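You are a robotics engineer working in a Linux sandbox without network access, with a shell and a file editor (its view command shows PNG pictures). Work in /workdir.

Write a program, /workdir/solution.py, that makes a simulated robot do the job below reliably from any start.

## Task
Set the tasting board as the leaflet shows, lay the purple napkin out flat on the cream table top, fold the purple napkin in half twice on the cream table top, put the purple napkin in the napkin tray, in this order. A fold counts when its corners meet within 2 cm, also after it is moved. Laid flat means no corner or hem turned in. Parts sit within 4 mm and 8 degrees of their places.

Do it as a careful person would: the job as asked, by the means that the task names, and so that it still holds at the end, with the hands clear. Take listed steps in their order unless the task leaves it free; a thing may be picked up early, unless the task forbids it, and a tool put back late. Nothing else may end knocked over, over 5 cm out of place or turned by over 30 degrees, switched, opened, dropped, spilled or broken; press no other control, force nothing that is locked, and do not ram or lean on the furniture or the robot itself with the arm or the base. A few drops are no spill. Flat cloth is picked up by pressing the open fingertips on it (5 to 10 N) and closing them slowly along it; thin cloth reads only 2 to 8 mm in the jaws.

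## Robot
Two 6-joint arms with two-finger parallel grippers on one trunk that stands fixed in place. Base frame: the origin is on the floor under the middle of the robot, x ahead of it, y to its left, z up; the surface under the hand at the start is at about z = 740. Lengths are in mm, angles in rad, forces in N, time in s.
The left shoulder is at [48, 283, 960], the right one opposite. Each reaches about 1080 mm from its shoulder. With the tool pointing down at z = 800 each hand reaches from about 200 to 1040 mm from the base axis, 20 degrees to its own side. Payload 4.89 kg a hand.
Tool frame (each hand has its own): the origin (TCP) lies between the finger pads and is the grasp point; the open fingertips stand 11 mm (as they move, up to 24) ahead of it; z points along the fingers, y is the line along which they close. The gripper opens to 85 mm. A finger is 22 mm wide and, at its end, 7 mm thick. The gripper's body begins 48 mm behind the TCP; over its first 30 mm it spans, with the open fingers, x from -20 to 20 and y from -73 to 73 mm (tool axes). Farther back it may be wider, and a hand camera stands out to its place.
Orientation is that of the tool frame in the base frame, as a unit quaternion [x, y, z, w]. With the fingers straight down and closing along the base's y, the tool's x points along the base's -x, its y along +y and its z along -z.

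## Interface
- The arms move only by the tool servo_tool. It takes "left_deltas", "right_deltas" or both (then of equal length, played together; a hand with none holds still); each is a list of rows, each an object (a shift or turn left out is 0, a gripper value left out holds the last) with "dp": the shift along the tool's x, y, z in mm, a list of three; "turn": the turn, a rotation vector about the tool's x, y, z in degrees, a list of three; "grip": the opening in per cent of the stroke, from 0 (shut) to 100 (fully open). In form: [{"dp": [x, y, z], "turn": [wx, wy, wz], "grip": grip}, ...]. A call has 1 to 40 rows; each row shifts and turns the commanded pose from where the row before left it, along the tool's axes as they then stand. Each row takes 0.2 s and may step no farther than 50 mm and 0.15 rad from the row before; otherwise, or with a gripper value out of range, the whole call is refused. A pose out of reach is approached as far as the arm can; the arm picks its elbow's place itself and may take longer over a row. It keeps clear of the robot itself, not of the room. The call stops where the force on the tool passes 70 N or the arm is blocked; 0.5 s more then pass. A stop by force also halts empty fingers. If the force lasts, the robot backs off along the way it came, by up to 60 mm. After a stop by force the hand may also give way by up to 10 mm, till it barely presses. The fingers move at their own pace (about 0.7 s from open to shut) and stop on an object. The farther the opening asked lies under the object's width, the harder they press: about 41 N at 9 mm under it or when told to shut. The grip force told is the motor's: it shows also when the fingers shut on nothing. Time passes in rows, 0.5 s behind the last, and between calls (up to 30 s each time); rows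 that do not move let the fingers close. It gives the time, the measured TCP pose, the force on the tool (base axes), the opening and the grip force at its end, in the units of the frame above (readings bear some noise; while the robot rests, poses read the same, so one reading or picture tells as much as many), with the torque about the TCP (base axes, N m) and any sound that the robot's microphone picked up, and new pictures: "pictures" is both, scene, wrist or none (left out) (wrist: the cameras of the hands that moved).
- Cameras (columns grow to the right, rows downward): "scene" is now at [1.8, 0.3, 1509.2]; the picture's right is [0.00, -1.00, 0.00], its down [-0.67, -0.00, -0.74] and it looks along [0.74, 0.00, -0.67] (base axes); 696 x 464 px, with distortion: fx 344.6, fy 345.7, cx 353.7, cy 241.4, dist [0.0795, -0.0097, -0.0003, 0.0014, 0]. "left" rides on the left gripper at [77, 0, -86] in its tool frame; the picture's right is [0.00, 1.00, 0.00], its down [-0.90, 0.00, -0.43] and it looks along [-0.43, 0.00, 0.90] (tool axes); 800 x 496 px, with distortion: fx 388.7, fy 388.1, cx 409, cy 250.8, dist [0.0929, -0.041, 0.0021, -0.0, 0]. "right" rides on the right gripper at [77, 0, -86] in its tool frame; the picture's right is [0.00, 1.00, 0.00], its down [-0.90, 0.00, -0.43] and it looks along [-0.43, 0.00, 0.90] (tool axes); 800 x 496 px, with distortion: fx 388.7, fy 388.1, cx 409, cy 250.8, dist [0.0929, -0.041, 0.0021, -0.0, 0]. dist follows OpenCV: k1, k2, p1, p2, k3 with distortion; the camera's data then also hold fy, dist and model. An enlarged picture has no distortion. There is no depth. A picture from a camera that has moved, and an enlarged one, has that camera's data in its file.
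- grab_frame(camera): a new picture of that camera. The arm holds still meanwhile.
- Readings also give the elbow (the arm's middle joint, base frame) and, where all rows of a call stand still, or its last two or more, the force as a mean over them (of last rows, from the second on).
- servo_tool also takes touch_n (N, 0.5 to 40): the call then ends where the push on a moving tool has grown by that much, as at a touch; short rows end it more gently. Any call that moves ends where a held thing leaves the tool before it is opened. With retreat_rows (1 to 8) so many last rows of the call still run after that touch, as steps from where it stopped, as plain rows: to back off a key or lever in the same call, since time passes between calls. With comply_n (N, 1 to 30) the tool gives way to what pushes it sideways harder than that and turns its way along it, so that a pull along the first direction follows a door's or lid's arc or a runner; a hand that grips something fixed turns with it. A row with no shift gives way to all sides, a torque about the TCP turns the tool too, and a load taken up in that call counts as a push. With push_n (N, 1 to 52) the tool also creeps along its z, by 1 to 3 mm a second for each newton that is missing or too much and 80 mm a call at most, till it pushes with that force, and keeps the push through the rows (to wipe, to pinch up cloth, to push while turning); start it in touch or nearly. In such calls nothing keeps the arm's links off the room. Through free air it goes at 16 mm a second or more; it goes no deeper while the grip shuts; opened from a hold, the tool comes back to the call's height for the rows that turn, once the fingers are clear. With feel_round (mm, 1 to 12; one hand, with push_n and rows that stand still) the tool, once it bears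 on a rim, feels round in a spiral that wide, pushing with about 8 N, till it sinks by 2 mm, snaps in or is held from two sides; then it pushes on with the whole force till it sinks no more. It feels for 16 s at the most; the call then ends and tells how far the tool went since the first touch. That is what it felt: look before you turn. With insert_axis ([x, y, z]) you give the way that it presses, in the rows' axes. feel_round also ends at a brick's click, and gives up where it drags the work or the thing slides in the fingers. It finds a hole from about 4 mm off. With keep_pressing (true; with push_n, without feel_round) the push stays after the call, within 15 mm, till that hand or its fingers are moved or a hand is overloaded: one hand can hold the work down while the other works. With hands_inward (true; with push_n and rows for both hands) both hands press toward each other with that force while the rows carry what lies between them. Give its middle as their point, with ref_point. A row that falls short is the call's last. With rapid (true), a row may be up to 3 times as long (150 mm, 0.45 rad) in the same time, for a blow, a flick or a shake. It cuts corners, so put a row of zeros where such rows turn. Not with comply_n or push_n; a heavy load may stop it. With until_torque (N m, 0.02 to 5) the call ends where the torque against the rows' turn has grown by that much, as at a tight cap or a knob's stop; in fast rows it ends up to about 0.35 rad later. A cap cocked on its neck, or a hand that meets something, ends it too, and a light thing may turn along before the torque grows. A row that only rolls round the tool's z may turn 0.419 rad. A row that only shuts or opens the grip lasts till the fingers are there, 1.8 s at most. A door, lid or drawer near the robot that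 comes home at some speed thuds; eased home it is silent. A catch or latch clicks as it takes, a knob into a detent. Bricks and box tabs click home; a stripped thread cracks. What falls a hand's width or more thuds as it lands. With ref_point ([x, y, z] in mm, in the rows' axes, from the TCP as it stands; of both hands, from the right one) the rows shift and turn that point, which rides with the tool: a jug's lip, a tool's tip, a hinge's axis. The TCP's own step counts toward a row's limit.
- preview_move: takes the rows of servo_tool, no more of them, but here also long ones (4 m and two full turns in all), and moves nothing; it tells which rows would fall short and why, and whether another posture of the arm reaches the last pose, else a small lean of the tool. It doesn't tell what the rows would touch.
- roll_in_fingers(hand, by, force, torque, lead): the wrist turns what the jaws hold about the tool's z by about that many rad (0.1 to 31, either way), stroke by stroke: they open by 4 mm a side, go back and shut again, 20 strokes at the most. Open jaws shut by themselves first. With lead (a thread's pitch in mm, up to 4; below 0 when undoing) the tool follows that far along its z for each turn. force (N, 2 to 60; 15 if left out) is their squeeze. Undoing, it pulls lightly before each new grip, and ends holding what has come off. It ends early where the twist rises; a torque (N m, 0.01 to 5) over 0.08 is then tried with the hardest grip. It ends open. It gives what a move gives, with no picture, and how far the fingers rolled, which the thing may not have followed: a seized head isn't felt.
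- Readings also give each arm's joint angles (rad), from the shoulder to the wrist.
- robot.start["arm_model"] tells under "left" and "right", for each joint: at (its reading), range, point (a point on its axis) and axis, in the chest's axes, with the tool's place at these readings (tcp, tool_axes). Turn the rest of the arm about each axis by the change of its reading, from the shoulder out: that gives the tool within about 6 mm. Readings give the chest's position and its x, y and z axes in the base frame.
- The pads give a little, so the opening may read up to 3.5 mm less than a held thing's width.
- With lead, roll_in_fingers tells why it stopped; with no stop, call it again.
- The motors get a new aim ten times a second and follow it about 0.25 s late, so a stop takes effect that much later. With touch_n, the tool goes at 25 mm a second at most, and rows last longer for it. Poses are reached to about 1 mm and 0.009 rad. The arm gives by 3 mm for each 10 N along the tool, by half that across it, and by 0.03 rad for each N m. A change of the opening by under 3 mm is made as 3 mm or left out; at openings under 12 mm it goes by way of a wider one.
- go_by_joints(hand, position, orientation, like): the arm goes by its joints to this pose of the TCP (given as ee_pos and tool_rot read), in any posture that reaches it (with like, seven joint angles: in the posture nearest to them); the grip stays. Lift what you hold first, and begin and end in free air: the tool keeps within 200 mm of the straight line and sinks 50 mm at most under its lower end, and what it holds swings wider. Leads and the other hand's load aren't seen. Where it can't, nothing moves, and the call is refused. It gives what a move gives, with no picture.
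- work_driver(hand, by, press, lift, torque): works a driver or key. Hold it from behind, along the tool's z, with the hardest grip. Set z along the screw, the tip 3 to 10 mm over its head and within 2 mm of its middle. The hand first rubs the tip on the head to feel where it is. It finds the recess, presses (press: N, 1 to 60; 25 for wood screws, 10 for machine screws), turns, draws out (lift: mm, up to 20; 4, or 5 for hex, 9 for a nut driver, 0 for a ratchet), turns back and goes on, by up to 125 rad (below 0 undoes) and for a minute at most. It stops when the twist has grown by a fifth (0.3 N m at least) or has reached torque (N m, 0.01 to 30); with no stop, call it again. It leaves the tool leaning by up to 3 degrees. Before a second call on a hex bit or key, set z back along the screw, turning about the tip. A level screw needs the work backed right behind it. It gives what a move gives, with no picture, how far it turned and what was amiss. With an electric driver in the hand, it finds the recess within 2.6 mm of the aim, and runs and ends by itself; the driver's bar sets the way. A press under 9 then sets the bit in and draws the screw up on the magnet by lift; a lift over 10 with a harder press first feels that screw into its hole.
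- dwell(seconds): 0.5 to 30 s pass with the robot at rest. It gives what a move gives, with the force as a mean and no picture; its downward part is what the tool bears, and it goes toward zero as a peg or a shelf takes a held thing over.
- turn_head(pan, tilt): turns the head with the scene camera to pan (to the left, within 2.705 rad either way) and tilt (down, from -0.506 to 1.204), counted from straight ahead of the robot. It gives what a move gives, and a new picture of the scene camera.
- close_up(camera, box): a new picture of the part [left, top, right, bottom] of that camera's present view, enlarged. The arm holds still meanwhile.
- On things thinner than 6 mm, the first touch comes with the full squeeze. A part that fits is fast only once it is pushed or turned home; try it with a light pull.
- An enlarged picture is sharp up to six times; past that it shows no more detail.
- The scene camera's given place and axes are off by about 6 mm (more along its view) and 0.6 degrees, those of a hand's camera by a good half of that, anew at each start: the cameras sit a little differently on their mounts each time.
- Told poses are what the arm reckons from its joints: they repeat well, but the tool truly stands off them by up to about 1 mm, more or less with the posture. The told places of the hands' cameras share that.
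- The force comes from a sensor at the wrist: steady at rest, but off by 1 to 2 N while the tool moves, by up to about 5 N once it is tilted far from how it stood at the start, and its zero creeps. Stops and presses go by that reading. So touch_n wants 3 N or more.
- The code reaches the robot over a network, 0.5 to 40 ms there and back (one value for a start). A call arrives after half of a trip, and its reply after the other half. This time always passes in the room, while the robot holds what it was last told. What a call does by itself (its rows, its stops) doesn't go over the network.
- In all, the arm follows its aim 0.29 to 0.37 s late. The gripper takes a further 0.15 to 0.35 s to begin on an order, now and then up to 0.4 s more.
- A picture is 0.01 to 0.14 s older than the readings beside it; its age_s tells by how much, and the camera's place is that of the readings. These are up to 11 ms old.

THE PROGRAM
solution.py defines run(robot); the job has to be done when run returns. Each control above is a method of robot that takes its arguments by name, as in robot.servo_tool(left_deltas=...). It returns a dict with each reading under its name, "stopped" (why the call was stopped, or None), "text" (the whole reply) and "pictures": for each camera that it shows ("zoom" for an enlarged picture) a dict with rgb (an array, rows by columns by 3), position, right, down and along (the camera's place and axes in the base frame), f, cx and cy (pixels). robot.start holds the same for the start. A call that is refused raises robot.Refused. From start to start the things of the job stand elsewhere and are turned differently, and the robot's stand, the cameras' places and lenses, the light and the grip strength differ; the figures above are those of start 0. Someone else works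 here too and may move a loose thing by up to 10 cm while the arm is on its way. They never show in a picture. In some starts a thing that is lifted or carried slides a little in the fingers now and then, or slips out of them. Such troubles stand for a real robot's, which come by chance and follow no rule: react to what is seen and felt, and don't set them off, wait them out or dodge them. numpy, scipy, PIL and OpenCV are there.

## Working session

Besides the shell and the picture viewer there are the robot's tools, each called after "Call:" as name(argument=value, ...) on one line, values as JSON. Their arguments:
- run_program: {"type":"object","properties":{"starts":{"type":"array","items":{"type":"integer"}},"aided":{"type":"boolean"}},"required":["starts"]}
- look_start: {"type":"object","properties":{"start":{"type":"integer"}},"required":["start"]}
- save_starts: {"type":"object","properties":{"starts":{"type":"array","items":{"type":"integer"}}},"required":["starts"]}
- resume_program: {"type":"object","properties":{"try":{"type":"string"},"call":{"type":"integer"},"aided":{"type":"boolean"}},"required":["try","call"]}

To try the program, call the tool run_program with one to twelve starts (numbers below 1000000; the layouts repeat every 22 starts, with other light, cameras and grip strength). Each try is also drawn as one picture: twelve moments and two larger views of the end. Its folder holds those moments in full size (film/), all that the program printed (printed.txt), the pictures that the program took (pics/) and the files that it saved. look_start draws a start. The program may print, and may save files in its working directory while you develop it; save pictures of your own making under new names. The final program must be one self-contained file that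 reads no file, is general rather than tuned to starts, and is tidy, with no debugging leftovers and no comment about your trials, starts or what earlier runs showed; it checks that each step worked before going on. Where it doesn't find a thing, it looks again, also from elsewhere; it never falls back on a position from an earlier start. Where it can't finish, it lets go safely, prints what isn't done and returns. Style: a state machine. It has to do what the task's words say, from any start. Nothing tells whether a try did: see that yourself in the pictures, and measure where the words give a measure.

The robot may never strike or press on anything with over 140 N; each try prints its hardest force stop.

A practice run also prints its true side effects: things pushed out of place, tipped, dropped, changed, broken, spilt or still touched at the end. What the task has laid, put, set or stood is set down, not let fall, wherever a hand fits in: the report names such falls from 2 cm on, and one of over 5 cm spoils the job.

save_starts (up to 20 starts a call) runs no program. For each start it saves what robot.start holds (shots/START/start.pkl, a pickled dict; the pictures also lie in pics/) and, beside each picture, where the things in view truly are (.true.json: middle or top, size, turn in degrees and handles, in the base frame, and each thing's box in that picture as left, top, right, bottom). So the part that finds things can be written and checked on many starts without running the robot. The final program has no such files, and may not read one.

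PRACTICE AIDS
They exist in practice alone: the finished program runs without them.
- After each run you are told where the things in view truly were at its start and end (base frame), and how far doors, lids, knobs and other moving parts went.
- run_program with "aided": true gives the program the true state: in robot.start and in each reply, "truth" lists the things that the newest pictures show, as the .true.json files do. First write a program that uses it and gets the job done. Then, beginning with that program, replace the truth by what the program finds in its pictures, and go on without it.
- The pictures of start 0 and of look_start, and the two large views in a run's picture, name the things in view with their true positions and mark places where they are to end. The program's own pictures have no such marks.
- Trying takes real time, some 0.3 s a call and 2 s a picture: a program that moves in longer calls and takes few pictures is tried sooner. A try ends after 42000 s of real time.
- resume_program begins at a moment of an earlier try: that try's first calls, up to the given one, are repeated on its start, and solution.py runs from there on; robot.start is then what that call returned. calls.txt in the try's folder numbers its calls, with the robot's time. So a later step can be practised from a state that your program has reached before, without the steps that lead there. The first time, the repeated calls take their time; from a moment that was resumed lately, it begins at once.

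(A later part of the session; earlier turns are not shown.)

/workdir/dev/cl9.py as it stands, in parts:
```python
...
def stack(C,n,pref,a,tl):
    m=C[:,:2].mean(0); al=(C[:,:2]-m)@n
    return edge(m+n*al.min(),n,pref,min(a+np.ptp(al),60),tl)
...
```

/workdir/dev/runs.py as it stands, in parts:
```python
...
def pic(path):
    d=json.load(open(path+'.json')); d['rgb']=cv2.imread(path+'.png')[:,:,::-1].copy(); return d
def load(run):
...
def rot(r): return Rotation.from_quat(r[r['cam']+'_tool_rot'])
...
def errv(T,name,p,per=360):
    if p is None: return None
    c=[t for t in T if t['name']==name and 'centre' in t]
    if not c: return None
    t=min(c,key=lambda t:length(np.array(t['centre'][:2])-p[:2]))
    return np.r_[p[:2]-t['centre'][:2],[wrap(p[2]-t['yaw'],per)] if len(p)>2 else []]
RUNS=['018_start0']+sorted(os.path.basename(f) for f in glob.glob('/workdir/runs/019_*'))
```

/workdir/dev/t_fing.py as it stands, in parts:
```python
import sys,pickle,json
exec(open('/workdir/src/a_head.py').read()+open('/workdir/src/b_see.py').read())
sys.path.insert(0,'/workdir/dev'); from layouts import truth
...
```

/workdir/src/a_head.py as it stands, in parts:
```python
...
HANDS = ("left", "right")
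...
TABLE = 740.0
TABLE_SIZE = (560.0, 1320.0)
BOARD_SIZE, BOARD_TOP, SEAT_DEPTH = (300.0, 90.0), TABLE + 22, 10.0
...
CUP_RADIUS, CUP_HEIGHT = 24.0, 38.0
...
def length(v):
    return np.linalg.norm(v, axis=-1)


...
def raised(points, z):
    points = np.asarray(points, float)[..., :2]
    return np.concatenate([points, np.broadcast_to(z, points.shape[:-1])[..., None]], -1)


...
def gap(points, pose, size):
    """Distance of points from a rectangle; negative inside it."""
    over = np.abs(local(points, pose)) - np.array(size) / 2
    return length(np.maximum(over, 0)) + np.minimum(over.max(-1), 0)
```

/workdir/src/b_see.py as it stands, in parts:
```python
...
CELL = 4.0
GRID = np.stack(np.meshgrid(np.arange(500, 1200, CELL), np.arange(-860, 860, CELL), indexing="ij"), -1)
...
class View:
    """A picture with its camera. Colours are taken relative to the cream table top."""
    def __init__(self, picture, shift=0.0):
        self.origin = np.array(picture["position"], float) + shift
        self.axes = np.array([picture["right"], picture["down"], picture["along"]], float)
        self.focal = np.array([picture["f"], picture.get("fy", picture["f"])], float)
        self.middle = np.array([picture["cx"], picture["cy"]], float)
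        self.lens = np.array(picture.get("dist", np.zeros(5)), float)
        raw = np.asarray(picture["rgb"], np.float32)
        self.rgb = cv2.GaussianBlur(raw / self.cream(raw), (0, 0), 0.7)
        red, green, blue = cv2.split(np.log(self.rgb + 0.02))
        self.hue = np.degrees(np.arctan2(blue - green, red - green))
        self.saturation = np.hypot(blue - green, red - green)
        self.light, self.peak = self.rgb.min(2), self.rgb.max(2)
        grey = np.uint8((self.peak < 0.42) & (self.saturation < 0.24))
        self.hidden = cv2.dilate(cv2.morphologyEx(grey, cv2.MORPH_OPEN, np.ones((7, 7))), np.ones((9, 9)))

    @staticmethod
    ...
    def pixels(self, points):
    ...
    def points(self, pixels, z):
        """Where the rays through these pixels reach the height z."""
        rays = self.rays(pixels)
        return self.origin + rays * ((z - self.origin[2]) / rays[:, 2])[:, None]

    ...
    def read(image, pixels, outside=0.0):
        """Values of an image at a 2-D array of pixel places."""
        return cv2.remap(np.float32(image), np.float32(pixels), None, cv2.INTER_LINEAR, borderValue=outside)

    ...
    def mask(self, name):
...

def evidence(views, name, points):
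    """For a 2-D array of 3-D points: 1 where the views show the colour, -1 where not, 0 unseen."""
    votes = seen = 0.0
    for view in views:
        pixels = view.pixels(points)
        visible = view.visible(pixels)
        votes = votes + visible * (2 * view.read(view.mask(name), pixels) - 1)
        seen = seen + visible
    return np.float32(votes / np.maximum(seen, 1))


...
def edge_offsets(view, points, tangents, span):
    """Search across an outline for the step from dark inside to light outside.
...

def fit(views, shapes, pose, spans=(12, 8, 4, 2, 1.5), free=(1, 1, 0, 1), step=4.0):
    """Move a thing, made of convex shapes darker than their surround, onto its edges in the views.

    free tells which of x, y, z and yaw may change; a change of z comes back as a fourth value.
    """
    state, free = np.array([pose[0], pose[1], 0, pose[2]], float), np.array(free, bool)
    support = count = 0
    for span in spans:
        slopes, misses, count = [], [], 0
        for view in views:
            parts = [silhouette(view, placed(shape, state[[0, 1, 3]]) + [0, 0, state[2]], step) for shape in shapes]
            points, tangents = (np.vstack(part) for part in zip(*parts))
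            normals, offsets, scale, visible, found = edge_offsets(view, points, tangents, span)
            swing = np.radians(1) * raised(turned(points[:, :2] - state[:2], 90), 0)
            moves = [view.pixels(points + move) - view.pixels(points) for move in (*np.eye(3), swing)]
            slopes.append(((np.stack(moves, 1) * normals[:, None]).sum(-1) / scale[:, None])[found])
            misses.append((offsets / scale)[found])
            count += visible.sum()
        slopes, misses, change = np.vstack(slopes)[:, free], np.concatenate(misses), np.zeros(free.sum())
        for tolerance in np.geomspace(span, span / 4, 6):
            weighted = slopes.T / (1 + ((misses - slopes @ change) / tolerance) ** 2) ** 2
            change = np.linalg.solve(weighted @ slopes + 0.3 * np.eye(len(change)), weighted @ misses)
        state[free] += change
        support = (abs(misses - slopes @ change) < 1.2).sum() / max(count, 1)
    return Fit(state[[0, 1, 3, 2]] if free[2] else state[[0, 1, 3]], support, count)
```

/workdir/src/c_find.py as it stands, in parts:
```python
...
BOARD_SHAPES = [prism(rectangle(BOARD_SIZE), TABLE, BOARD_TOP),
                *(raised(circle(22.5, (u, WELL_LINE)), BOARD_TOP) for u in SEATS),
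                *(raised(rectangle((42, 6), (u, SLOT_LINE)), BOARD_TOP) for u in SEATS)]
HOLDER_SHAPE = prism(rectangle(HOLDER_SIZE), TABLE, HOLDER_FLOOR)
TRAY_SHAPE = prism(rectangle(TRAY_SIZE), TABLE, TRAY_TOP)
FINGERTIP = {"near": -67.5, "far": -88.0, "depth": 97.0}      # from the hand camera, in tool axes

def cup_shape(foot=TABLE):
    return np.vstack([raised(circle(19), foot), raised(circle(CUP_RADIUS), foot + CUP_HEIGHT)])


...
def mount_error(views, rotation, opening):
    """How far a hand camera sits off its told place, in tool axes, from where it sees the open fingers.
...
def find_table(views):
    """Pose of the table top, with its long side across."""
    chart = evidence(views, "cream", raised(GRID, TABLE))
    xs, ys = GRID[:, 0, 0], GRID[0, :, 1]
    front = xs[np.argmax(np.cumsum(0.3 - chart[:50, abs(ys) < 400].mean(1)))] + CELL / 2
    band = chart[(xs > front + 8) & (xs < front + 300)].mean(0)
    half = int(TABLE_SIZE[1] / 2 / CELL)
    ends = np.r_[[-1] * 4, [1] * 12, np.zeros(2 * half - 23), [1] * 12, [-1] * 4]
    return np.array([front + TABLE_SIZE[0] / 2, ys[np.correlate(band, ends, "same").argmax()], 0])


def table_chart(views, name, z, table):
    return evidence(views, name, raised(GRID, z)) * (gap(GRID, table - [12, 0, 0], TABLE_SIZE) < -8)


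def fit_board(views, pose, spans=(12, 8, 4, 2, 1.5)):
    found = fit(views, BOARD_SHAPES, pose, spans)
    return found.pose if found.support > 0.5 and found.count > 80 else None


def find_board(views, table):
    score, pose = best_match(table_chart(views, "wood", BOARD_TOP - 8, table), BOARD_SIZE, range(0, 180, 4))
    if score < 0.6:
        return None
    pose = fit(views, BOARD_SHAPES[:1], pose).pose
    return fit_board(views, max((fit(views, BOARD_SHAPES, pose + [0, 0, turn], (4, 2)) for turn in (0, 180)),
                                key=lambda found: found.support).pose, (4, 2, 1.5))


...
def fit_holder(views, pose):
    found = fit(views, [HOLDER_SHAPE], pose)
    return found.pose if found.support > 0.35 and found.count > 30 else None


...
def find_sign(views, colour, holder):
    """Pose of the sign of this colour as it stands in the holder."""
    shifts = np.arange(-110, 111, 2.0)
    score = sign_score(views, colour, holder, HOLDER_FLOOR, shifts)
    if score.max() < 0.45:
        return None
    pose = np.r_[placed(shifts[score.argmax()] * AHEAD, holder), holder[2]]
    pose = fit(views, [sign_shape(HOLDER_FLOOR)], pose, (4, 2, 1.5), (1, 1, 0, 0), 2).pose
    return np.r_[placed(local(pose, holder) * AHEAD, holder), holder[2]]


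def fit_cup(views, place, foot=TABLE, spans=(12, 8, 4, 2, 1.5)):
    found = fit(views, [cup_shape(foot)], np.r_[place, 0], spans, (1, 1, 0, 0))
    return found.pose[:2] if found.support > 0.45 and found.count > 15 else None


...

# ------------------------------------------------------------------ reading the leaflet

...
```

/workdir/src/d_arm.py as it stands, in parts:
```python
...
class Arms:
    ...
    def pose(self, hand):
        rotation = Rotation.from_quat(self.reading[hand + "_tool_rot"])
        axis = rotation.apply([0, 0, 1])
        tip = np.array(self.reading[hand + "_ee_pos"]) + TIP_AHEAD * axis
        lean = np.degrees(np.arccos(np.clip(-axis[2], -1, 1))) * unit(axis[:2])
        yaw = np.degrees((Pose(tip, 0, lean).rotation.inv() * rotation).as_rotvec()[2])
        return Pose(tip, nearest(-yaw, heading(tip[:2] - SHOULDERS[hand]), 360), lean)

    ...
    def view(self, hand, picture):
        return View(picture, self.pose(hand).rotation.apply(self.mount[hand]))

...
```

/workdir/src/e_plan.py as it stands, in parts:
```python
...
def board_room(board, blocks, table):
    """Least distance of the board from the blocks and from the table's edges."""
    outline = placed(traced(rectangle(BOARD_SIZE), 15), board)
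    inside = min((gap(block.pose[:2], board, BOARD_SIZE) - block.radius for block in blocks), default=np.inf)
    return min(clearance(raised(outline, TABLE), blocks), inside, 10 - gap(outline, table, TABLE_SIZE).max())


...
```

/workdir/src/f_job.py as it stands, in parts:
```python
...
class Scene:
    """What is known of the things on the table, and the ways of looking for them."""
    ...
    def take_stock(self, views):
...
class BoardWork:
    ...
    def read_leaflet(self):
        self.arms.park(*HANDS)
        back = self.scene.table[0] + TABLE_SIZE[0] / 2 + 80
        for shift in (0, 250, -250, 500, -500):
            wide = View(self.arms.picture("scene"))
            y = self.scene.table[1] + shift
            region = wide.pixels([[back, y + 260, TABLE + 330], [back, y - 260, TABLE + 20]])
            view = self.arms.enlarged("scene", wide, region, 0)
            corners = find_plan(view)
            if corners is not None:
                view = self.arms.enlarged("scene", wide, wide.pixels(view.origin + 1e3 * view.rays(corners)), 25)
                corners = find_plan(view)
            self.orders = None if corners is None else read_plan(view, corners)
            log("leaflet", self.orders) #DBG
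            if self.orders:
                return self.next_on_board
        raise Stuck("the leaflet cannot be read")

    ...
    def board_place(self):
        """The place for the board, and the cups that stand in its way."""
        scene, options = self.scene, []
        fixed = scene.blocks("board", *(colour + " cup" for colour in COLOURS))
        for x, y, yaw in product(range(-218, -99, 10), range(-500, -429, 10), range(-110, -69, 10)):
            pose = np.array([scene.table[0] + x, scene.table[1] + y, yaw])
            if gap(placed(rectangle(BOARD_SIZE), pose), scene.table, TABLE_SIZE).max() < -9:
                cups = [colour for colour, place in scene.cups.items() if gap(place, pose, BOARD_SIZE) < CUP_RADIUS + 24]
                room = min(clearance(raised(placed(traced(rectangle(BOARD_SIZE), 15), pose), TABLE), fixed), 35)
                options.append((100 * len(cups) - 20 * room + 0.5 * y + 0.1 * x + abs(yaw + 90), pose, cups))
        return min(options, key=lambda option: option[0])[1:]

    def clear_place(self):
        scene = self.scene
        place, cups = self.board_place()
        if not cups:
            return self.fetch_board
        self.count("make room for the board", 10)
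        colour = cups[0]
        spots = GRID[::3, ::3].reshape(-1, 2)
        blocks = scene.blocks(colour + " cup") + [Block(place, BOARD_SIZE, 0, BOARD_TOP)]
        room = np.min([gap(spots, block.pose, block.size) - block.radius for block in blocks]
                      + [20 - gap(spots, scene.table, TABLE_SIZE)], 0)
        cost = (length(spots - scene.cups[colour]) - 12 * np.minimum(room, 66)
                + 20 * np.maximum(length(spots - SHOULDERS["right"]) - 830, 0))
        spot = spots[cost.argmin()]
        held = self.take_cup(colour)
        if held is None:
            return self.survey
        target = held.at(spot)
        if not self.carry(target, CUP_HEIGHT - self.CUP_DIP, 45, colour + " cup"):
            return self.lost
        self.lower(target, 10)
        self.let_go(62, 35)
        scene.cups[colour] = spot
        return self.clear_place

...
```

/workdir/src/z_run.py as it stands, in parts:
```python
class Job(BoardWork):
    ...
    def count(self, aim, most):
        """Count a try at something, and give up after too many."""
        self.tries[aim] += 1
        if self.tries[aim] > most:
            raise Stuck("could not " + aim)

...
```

```bash
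cd /workdir; sed -i 's/"near": -67.5, "far": -88.0, "depth": 97.0/"near": -67.2, "far": -87.7, "depth": 97.6/' src/c_find.py; cd dev; cat > t_survey.py <<'E'
from runs import *
exec(open('/workdir/src/e_plan.py').read()); exec(open('/workdir/src/f_job.py').read())
def log(*a): pass
def survey_views(L):
    views=[]; M={}
    for h in HANDS:
        S=[r for r in L[3:] if r['cam']==h][:4]
        e=mount_error([View(pic(r['file'])) for r in S],rot(S[-1]),S[-1][h+'_grip_width']); M[h]=np.zeros(3) if e is None else e
        views+=[View(pic(r['file']),rot(r).apply(M[h])) for r in S]
    return views,M,S[-1]['truth']
if __name__=='__main__':
  for run in RUNS:
    L=load(run); t0=time.process_time(); views,M,T=survey_views(L)
    s=Scene(None); miss=s.take_stock(views)
    tt=[t['top'] for t in T if t['name']=='cream table top']
    print(run,miss,'tab',s.table[:2]-tt[0][:2],'B',errv(T,'tasting board',s.board),'T',errv(T,'napkin tray',s.tray,90),'H',errv(T,'sign holder',s.holder,180),round(time.process_time()-t0,1))
    print('    S',*[errv(T,'name sign',p,180) for p in s.signs.values()],'C',*[errv(T,'tasting cup',p) for p in s.cups.values()],flush=True)
E
python3 t_survey.py; python3 - <<'E'
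from runs import *
L=load('019_start47'); S=[r for r in L[3:] if r['cam']=='right'][:4]; V=[View(pic(r['file'])) for r in S]
cv2.imwrite('../pics/a.png',np.vstack([np.hstack([cv2.imread(r['file']+'.png') for r in S[i:i+2]]) for i in (0,2)]+[np.hstack([cv2.cvtColor(np.uint8(np.clip(np.max([v.light for v in V],0)*200,0,255)),cv2.COLOR_GRAY2BGR)]*2)]))
E
```

```text
018_start0 ['blue sign', 'yellow sign', 'red sign', 'red cup'] tab [-10.  -4.] B [-2.  -0.4 -0.1] T [ 1.   1.8 -0.5] H [-1.9 -1.3  0.1] 2.5
    S [-1.2 -0.7  0.1] C [-1.9 -1.5] [-1.8 -0.5] [-1.8 -1.3]
019_start118 ['blue sign', 'blue cup', 'yellow cup', 'red cup'] tab [-10.  -6.] B [-1.7  0.2  0.3] T [0.2 0.3 0.3] H [ 1.6 -2.9 -0.7] 2.4
    S [ 1.  -2.5 -0.7] [-0.4 -0.3 -0.7] [ 0.4 -2.6 -0.7] C [ 1.1 -3. ]
019_start142 ['board', 'sign holder', 'green cup', 'blue cup', 'yellow cup', 'red cup'] tab [-10.  -8.] B None T [-2.   0.2  0.1] H None 2.3
    S C
019_start168 ['board', 'sign holder', 'green cup', 'blue cup', 'yellow cup', 'red cup'] tab [-14. -12.] B None T [-3.4 -1.5  0.3] H None 2.3
    S C
019_start191 ['green cup', 'yellow cup', 'red cup'] tab [-10.  -4.] B [-0.9  0.8  0.5] T None H [-0.3 -1.1 -0.4] 2.3
    S [-0.3 -0.8 -0.4] [-0.1 -0.8 -0.4] [ 0.4  1.7 -0.4] [ 0.4 -0.3 -0.4] C [0.8 1.5]
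019_start216 ['red cup'] tab [-10.   2.] B [1.7 1.  0.3] T [-1.  0.  0.] H [ 0.9 -0.5 -0.4] 2.4
    S [ 0.6 -0.8 -0.4] [ 0.2 -0.4 -0.4] [ 0.1  0.5 -0.4] [ 0.4 -0.5 -0.4] C [-0.7 -0.7] [1.3 0.3] [ 1.1 -0.3]
019_start221 ['blue sign', 'blue cup', 'yellow cup', 'red cup'] tab [-10.  -4.] B [0.1 0.  0.4] T [ 0.3  0.1 -0.1] H None 2.4
    S [ 0.7 -1.4  0.3] [ 1.2 -1.9  0.3] [ 0.5 -1.3  0.3] C [ 0.5 -0.6]
019_start24 ['blue cup', 'yellow cup', 'red cup'] tab [-10.  -4.] B [-2.6 -2.  -0. ] T [ 0.5 -1.7 -0.3] H [-1.5 -2.9 -0.2] 2.4
    S [-1.3 -2.6 -0.2] [-1.8 -2.7 -0.2] [-0.9 -2.5 -0.2] [-1.1 -2.4 -0.2] C [-0.6  0.1]
019_start254 ['board', 'sign holder', 'green cup', 'blue cup', 'red cup'] tab [-10.   2.] B None T None H None 2.3
    S C [-2.1 -3.1]
019_start271 ['blue sign', 'blue cup', 'red cup'] tab [-10.   0.] B [-2.6  2.3 -0.3] T [ 1.3 -0.8 -0.6] H [-1.4  2.  -0.2] 2.4
    S [-1.4  1.9 -0.2] [-1.3  3.2 -0.2] [-1.7  2.7 -0.2] C [-1.9  2.1] [-2.4  3.6]
019_start47 ['board', 'sign holder', 'green cup', 'blue cup', 'yellow cup', 'red cup'] tab [-10.   0.] B None T [-0.6  3.2  0.2] H None 2.3
    S C
019_start70 ['blue cup', 'red cup'] tab [-10.   0.] B [-0.8  0.1  0.3] T None H [-0.2  1.4  0.4] 2.4
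    S [-0.2 -0.8  0.4] [-0.9  0.2  0.4] [0.4 0.9 0.4] [-0.  -0.   0.4] C [-1.3  3.4] [-2.   2.5]
019_start94 ['board', 'sign holder', 'blue cup', 'yellow cup', 'red cup'] tab [-10.  -4.] B None T [ 0.3 -2.6 -0.1] H None 2.3
    S C [-0.4 -0.9]
```

View /workdir/pics/a.png

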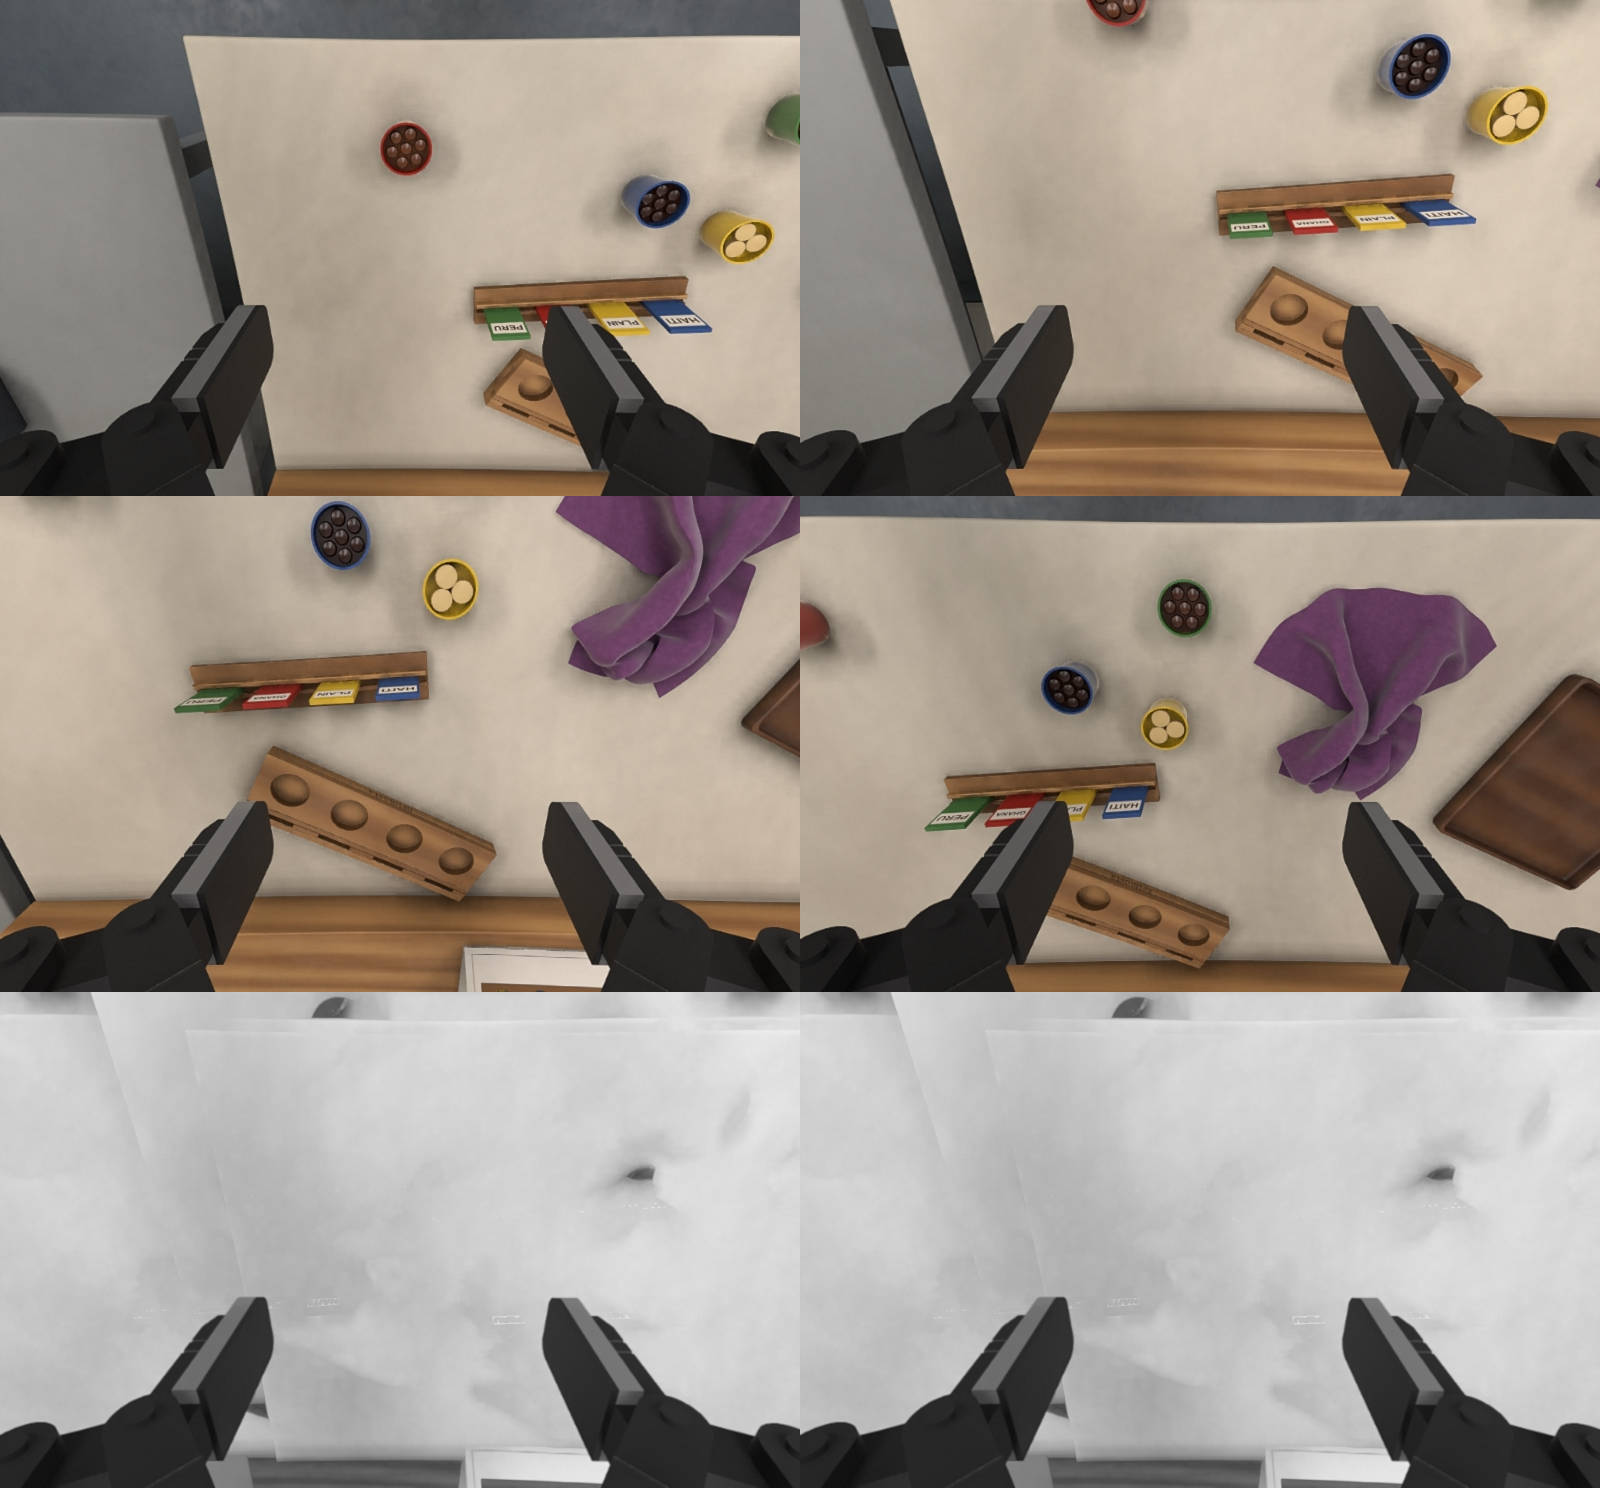

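```bash
cd /workdir/dev; cat > t_mask.py <<'E'
from runs import *
COL={'purple':(200,0,160),'blue':(255,80,0),'green':(0,200,0),'yellow':(0,255,255),'wood':(60,140,220),'brown':(20,50,100),'red':(0,0,255),'cream':(220,220,220)}
def masks(v):
    im=np.zeros(v.rgb.shape,np.uint8)
    for k,c in COL.items(): im[v.mask(k)]=c
    im[v.hidden>0]=im[v.hidden>0]//2+40
    return im
if __name__=='__main__':
  ims=[]
  for run in sys.argv[1:]:
    L=load(run); r=[r for r in L[3:] if r['cam']=='right'][int(os.environ.get('K',2))]; v=View(pic(r['file']))
    ims.append(np.hstack([cv2.imread(r['file']+'.png'),masks(v)]))
  cv2.imwrite('../pics/a.png',np.vstack(ims))
E
python3 t_mask.py 019_start47 019_start142 019_start254
```

```text
(no output)
```

View /workdir/pics/a.png

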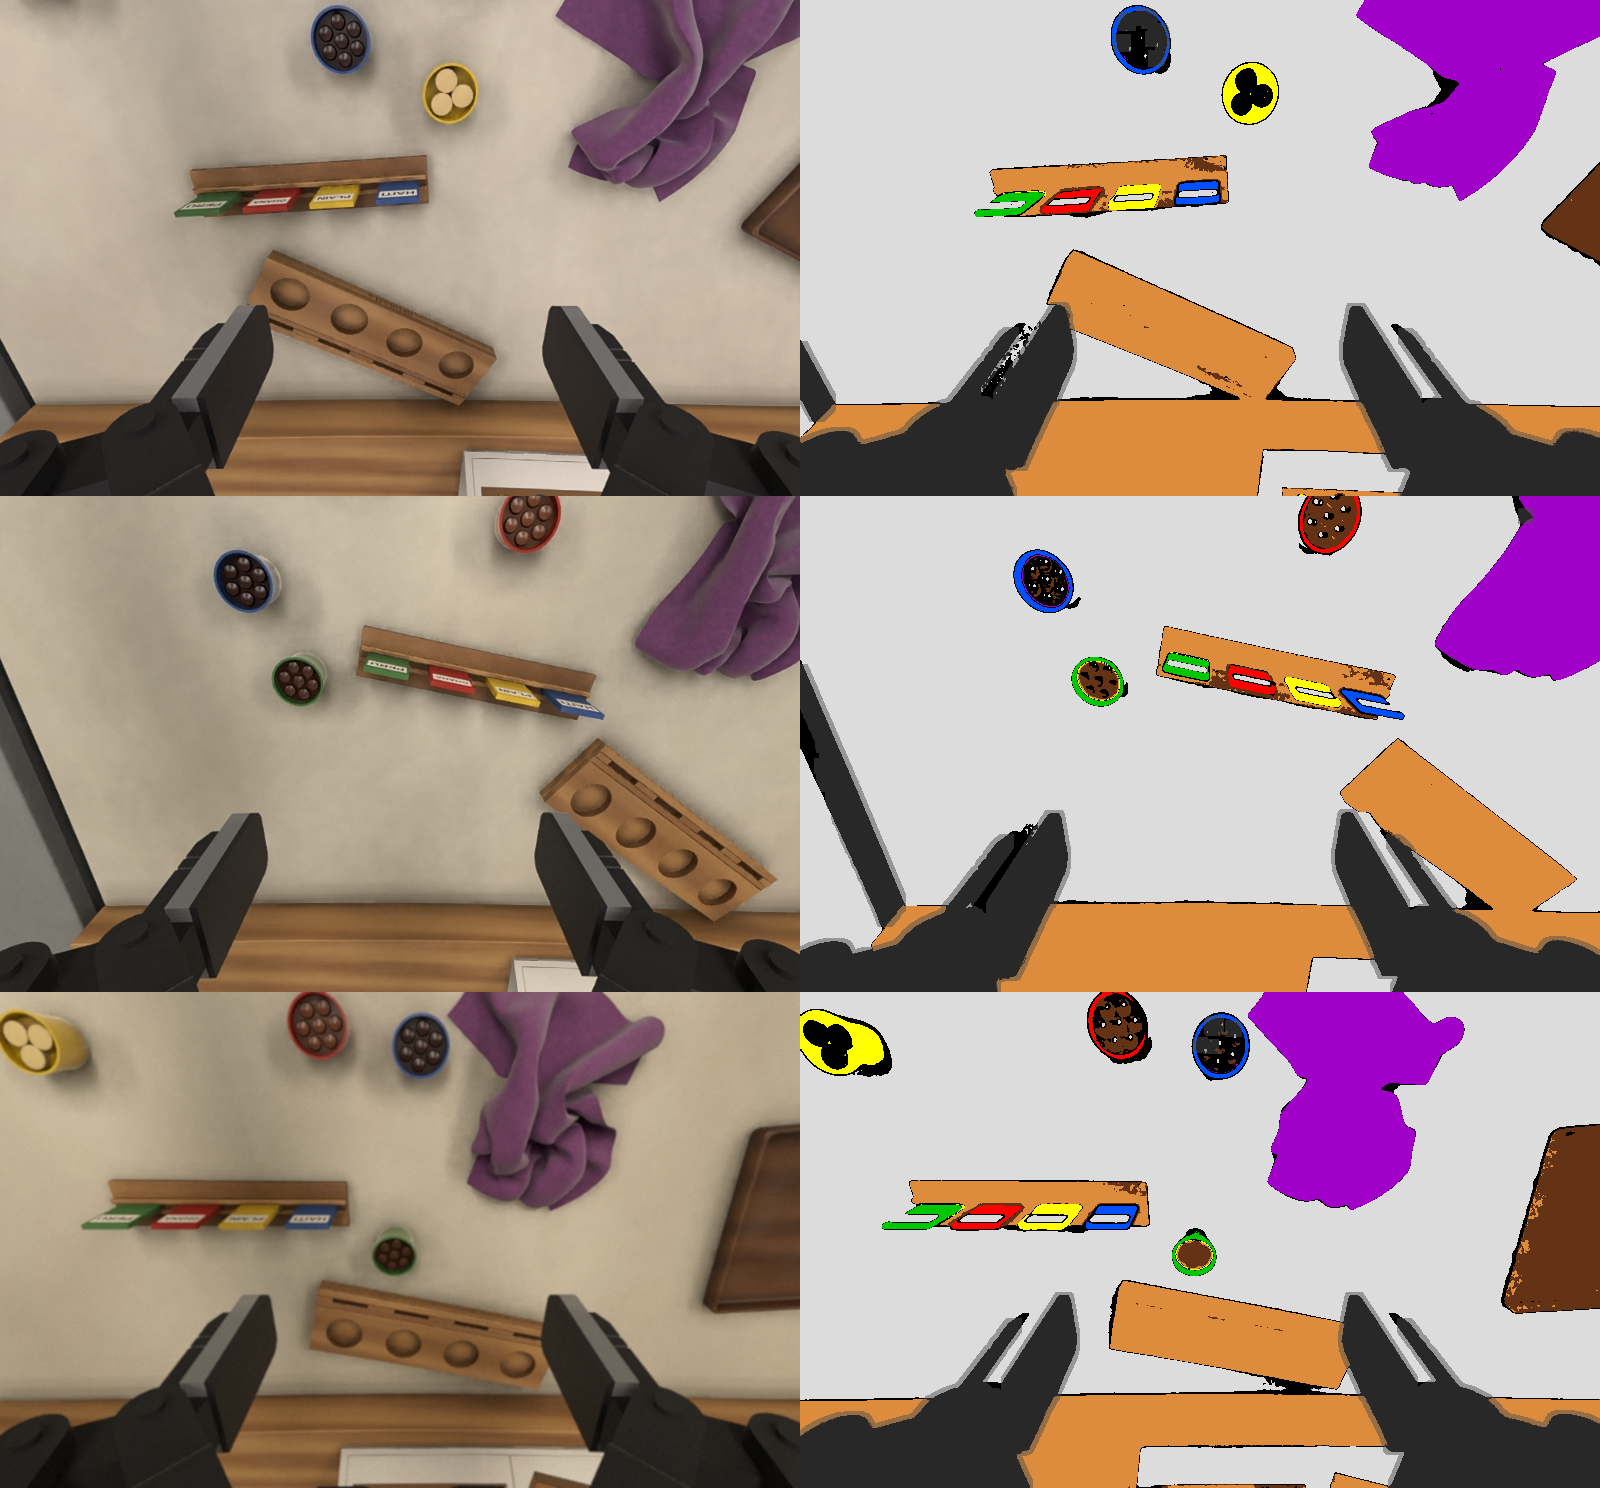

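```bash
cd /workdir/dev; python3 - <<'E'
from t_survey import *
for run in RUNS[:6]:
    L=load(run); views,M,T=survey_views(L); yc=[t['top'] for t in T if t['name']=='cream table top'][0][1]
    o=[]
    for k in(0,3,4,7):
        v=views[k]; xs=np.arange(550,600,.5); ys=v.origin[1]+np.arange(-30,30,3.)
        P=raised(np.stack(np.meshgrid(xs,ys,indexing='ij'),-1),740); pr=v.read(v.light,v.pixels(P)).mean(1); o.append(xs[np.argmax(np.diff(pr))])
    for k,s in((0,1),(4,-1)):
        v=views[k]; ys=yc+s*np.arange(630,700,.5); xs=np.arange(620,700,3.)
        P=raised(np.stack(np.meshgrid(xs,ys,indexing='xy'),-1),740); pr=v.read(v.light,v.pixels(P)).mean(1); o.append(ys[np.argmin(np.diff(pr))]-yc)
    v=views[6]; xs=np.arange(1100,1180,.5); ys=np.arange(-30,30,3.)+yc+50
    P=raised(np.stack(np.meshgrid(xs,ys,indexing='ij'),-1),740); pr=v.read(v.light,v.pixels(P)).mean(1); o.append(xs[np.argmin(np.diff(pr))])
    print(run,o)
E
```

```text
018_start0 [np.float64(570.5), np.float64(570.5), np.float64(568.5), np.float64(568.0), np.float64(668.5), np.float64(-671.0), np.float64(1149.0)]
019_start118 [np.float64(569.5), np.float64(570.0), np.float64(570.0), np.float64(570.5), np.float64(667.5), np.float64(-671.5), np.float64(1122.5)]
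019_start142 [np.float64(570.0), np.float64(569.0), np.float64(572.0), np.float64(572.5), np.float64(666.5), np.float64(-672.5), np.float64(1154.5)]
019_start168 [np.float64(567.5), np.float64(567.5), np.float64(568.0), np.float64(568.5), np.float64(668.5), np.float64(-673.5), np.float64(1149.0)]
019_start191 [np.float64(570.5), np.float64(570.5), np.float64(569.5), np.float64(570.5), np.float64(669.5), np.float64(-670.5), np.float64(1101.5)]
019_start216 [np.float64(569.5), np.float64(569.0), np.float64(569.0), np.float64(570.0), np.float64(667.5), np.float64(-670.0), np.float64(1153.5)]
```

```bash
cd /workdir; python3 - <<'E'
import re
def sub(f,a,b,n=1):
    s=open(f).read(); assert s.count(a)>=1,(f,a); open(f,'w').write(s.replace(a,b) if n==0 else s.replace(a,b,n))
sub('src/a_head.py','TABLE_SIZE = (560.0, 1320.0)','TABLE_SIZE = (580.0, 1340.0)')
sub('src/b_see.py','''        grey = np.uint8((self.peak < 0.42) & (self.saturation < 0.24))
        self.hidden = cv2.dilate(cv2.morphologyEx(grey, cv2.MORPH_OPEN, np.ones((7, 7))), np.ones((9, 9)))
''','''        self.hidden = self.robot_parts()

    def robot_parts(self):
        """Mask of what is dark grey and reaches into the picture from its border."""
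        grey = np.uint8((self.peak < 0.42) & (self.saturation < 0.24))
        _, labels = cv2.connectedComponents(cv2.morphologyEx(grey, cv2.MORPH_OPEN, np.ones((7, 7))))
        border = np.r_[labels[0], labels[-1], labels[:, 0], labels[:, -1]]
        parts = cv2.dilate(np.uint8(np.isin(labels, border[border > 0])), np.ones((9, 9)))
        return parts | cv2.dilate(parts, np.ones((31, 31))) & (self.saturation < 0.4) & (self.peak < 0.72) & (self.hue > 70)
''')
sub('src/b_see.py','''def evidence(views, name, points):
    """For a 2-D array of 3-D points: 1 where the views show the colour, -1 where not, 0 unseen."""''','''def evidence(views, name, points, miss=-1):
    """For a 2-D array of 3-D points: 1 where the views show the colour, miss where not, 0 unseen."""''')
sub('src/b_see.py','visible * (2 * view.read(view.mask(name), pixels) - 1)','visible * (miss + (1 - miss) * view.read(view.mask(name), pixels))')
sub('src/b_see.py','free=(1, 1, 0, 1), step=4.0):','free=(1, 1, 0, 1), step=4.0, above=0.0):')
sub('src/b_see.py','''a change of z comes back as a fourth value.
''','''a change of z comes back as a fourth value.
    Edges lower than above are left out.
''')
sub('src/b_see.py','''            normals, offsets, scale, visible, found = edge_offsets(view, points, tangents, span)
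''','''            points, tangents = points[points[:, 2] > above], tangents[points[:, 2] > above]
            normals, offsets, scale, visible, found = edge_offsets(view, points, tangents, span)
''')
sub('src/c_find.py','''np.r_[[-1] * 4, [1] * 12, np.zeros(2 * half - 23), [1] * 12, [-1] * 4]''','''np.r_[[-1] * 4, [1] * 4, np.zeros(2 * half - 7), [1] * 4, [-1] * 4]''')
sub('src/c_find.py','''def table_chart(views, name, z, table):
    return evidence(views, name, raised(GRID, z)) * (gap(GRID, table - [12, 0, 0], TABLE_SIZE) < -8)''','''def table_chart(views, name, z, table, miss=-1):
    return evidence(views, name, raised(GRID, z), miss) * (gap(GRID, table - [18, 0, 0], TABLE_SIZE) < -8)''')
s=open('src/c_find.py').read()
a=s.index('def fit_cup'); b=s.index('# ------------------------------------------------------------------ reading')
s=s[:a]+'''def fit_cup(views, place, foot=TABLE, spans=(8, 4, 2, 1.5)):
    found = fit(views, [cup_shape(foot)], np.r_[place, 0], spans, (1, 1, 0, 0), above=foot + CUP_HEIGHT - 1)
    log('cup',found) #DBG
    return found.pose[:2] if found.support > 0.4 and found.count > 10 else None


def find_cup(views, colour, table, taken=()):
    """Place of the cup of this colour, found by its rim; taken are the places of other cups."""
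    chart = table_chart(views, colour, TABLE + CUP_HEIGHT, table, 0)
    for place in taken:
        chart[length(GRID - place) < 28] = 0
    radius = CELL * length(np.moveaxis(np.mgrid[-10:11, -10:11], 0, -1))
    rim, around = abs(radius - CUP_RADIUS + 2) < 3, abs(radius - CUP_RADIUS - 10) < 4
    score = cv2.filter2D(chart, -1, np.float32(rim / rim.sum() - 0.5 * around / around.sum()))
    log('cupscore',colour,score.max()) #DBG
    return fit_cup(views, GRID.reshape(-1, 2)[score.argmax()]) if score.max() > 0.15 else None


'''+s[b:]
open('src/c_find.py','w').write(s)
sub('src/e_plan.py','10 - gap(outline, table, TABLE_SIZE).max()','-gap(outline, table, TABLE_SIZE).max()')
sub('src/f_job.py','TABLE_SIZE).max() < -9','TABLE_SIZE).max() < -19')
sub('src/f_job.py','[20 - gap(spots','[10 - gap(spots')
sub('src/f_job.py','TABLE_SIZE[0] / 2 + 80','TABLE_SIZE[0] / 2 + 70')
sub('src/c_find.py','''    found = fit(views, BOARD_SHAPES, pose, spans)
''','''    found = fit(views, BOARD_SHAPES, pose, spans)
    log('board',found) #DBG
''')
sub('src/c_find.py','''    if score < 0.6:''','''    log('boardscore',score) #DBG
    if score < 0.6:''')
sub('src/c_find.py','''    if score.max() < 0.45:''','''    log('signscore',colour,score.max()) #DBG
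    if score.max() < 0.45:''')
sub('src/c_find.py','''    found = fit(views, [HOLDER_SHAPE], pose)
''','''    found = fit(views, [HOLDER_SHAPE], pose)
    log('holder',found) #DBG
''')
sub('dev/t_survey.py','def log(*a): pass','''import runs
LG=[]
def log(*a): LG.append(' '.join('%.2f/%d'%(x.support,x.count) if isinstance(x,Fit) else '%.2f'%x if isinstance(x,(float,np.floating)) else str(x)[:5] for x in a))
runs.log=log''')
sub('dev/t_survey.py',"flush=True)","flush=True); print('     ',*LG); LG.clear()")
E
cd dev; python3 t_survey.py; python3 t_mask.py 019_start47 019_start142
```

```text
018_start0 ['blue sign', 'yellow sign', 'red sign'] tab [0. 0.] B [-2.  -0.4 -0.1] T [ 1.   1.8 -0.5] H [-1.9 -1.3  0.1] 2.5
    S [-1.2 -0.7  0.1] C [-3.6 -0.5] [-2.7 -3.4] [-3. -2.] [-1.5 -1.4]
      board 1.31 board 0.59/2824 holde 0.81/730 signs green 0.46 signs blue 0.25 signs yello 0.34 signs red 0.37 cupsc green 0.50 cup 0.53/118 cupsc blue 0.40 cup 0.48/182 cupsc yello 0.69 cup 0.56/99 cupsc red 0.35 cup 0.83/150
019_start118 ['blue sign'] tab [ 0. -2.] B [-1.7  0.2  0.3] T [0.2 0.3 0.3] H [ 1.6 -2.9 -0.7] 2.5
    S [ 1.  -2.5 -0.7] [-0.4 -0.3 -0.7] [ 0.4 -2.5 -0.7] C [ 0.5 -2.6] [ 0.5 -2.5] [-0.4 -3.4] [-0.4 -2.3]
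      board 1.30 board 0.51/2760 holde 0.77/739 signs green 0.67 signs blue 0.38 signs yello 0.50 signs red 0.61 cupsc green 0.44 cup 0.45/186 cupsc blue 0.45 cup 0.69/144 cupsc yello 0.61 cup 0.48/162 cupsc red 0.39 cup 0.83/84
019_start142 ['board', 'sign holder', 'yellow cup'] tab [ 0. -4.] B None T [-2.   0.2  0.1] H None 2.3
    S C [ 1.9 -3.8] [ 1.3 -3.6] [ 2.4 -2.6]
      board 1.18 board 0.50/2444 holde 0.27/798 cupsc green 0.54 cup 0.57/122 cupsc blue 0.50 cup 0.88/130 cupsc yello 0.58 cup 0.38/86 cupsc red 0.38 cup 0.59/104
019_start168 ['board', 'sign holder', 'red cup'] tab [-4. -4.] B None T [-3.4 -1.5  0.3] H None 2.3
    S C [-1.8 -3.7] [-2.2 -2.5] [-2.6 -3.7]
      board 1.17 board 0.42/2741 holde 0.31/900 cupsc green 0.59 cup 0.78/132 cupsc blue 0.38 cup 0.50/90 cupsc yello 0.73 cup 0.53/58 cupsc red 0.38 cup 0.20/111
019_start191 [] tab [0. 0.] B [-0.9  0.8  0.5] T None H [-0.3 -1.1 -0.4] 2.4
    S [-0.3 -0.8 -0.4] [-0.1 -0.8 -0.4] [ 0.4  1.7 -0.4] [ 0.4 -0.3 -0.4] C [-1.6  1.5] [-0.2 -1.1] [0.2 1.1] [-0.  -1.1]
      board 1.19 board 0.60/2564 holde 0.60/783 signs green 0.92 signs blue 0.72 signs yello 0.79 signs red 0.73 cupsc green 0.46 cup 0.48/118 cupsc blue 0.43 cup 0.60/99 cupsc yello 0.58 cup 0.44/84 cupsc red 0.34 cup 0.69/190
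019_start216 [] tab [ 0. -2.] B [1.7 1.  0.3] T [-1.  0.  0.] H [ 0.9 -0.5 -0.4] 2.4
    S [ 0.6 -0.8 -0.4] [ 0.2 -0.4 -0.4] [ 0.1  0.5 -0.4] [ 0.4 -0.5 -0.4] C [-0.6 -0.7] [1.3 0. ] [-0.5  0.1] [-0.   0.3]
      board 1.32 board 0.59/2726 holde 0.89/753 signs green 0.66 signs blue 0.56 signs yello 0.59 signs red 0.59 cupsc green 0.54 cup 0.73/60 cupsc blue 0.56 cup 0.74/84 cupsc yello 0.74 cup 0.70/110 cupsc red 0.43 cup 0.96/85
019_start221 [] tab [0. 0.] B [0.1 0.  0.4] T [ 0.3  0.1 -0.1] H None 2.4
    S [ 0.7 -1.4  0.3] [ 1.  -0.7  0.3] [ 1.2 -1.9  0.3] [ 0.5 -1.3  0.3] C [-0.7 -0.5] [ 0.6 -0.5] [-1.  -3.2] [-0.  -1.9]
      board 1.28 board 0.74/2515 holde 0.72/694 signs green 0.77 signs blue 0.49 signs yello 0.65 signs red 0.67 cupsc green 0.57 cup 0.57/102 cupsc blue 0.52 cup 0.77/86 cupsc yello 0.54 cup 0.50/148 cupsc red 0.43 cup 0.78/93
019_start24 [] tab [ 0. -4.] B [-2.6 -2.  -0. ] T [ 0.4 -1.6 -0.4] H [-1.5 -2.9 -0.2] 2.4
    S [-1.3 -2.6 -0.2] [-1.8 -2.7 -0.2] [-0.9 -2.6 -0.2] [-1.1 -2.4 -0.2] C [-2.2 -1.3] [-1.4 -2.4] [-2.5 -2.8] [-2.6 -0.2]
      board 1.20 board 0.63/2281 holde 0.67/770 signs green 0.89 signs blue 0.66 signs yello 0.71 signs red 0.80 cupsc green 0.47 cup 0.48/88 cupsc blue 0.45 cup 0.53/172 cupsc yello 0.65 cup 0.52/160 cupsc red 0.28 cup 0.55/120
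019_start254 ['board', 'sign holder'] tab [0. 2.] B None T None H None 2.2
    S C [-3.2 -2.2] [-1.7 -1.5] [-2.7 -0.3] [-1.6 -1.4]
      board 1.23 board 0.45/2221 holde 0.32/699 cupsc green 0.49 cup 0.50/140 cupsc blue 0.45 cup 0.60/163 cupsc yello 0.73 cup 0.59/101 cupsc red 0.31 cup 0.72/156
019_start271 ['blue sign'] tab [0. 0.] B [-2.6  2.3 -0.3] T [ 1.2 -0.9 -0.6] H [-1.4  2.  -0.2] 2.3
    S [-1.4  1.9 -0.2] [-1.3  3.3 -0.2] [-1.7  2.7 -0.2] C [-2.6  1.7] [-1.1  1.9] [-3.2  3.9] [-2.4  1.5]
      board 1.23 board 0.63/2702 holde 0.82/738 signs green 0.56 signs blue 0.34 signs yello 0.50 signs red 0.46 cupsc green 0.57 cup 0.61/87 cupsc blue 0.50 cup 0.74/88 cupsc yello 0.63 cup 0.77/98 cupsc red 0.44 cup 0.76/168
019_start47 ['board', 'sign holder', 'green cup', 'yellow cup'] tab [0. 0.] B None T [-0.6  3.2  0.1] H None 2.2
    S C [-5.7  0.2] [-5.8 -0.1]
      board 1.25 board 0.32/1993 holde 0.26/579 cupsc green 0.41 cup 0.40/78 cupsc blue 0.41 cup 0.62/164 cupsc yello 0.49 cup 0.39/190 cupsc red 0.32 cup 0.98/59
019_start70 [] tab [0. 4.] B [-0.8  0.1  0.3] T None H [-0.3  1.4  0.4] 2.3
    S [-0.2 -0.8  0.4] [-0.9 -0.   0.4] [0.3 0.9 0.4] [-0.  -0.   0.4] C [-1.9  2.2] [-1.6  2.4] [-2.7  2.3] [-1.2  1.7]
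      board 1.32 board 0.54/1843 holde 0.49/712 signs green 0.65 signs blue 0.75 signs yello 0.74 signs red 0.74 cupsc green 0.46 cup 0.71/70 cupsc blue 0.48 cup 0.62/68 cupsc yello 0.67 cup 0.63/124 cupsc red 0.29 cup 1.00/64
019_start94 ['board', 'sign holder'] tab [ 0. -4.] B None T [ 0.3 -2.6 -0.1] H None 2.2
    S C [-2.8 -3.3] [-1.8 -2.6] [-2.3 -3.4] [-1.6 -2.8]
      board 1.33 board 0.48/2750 holde 0.24/877 cupsc green 0.60 cup 0.57/92 cupsc blue 0.56 cup 0.71/112 cupsc yello 0.68 cup 0.61/103 cupsc red 0.41 cup 0.99/69
```

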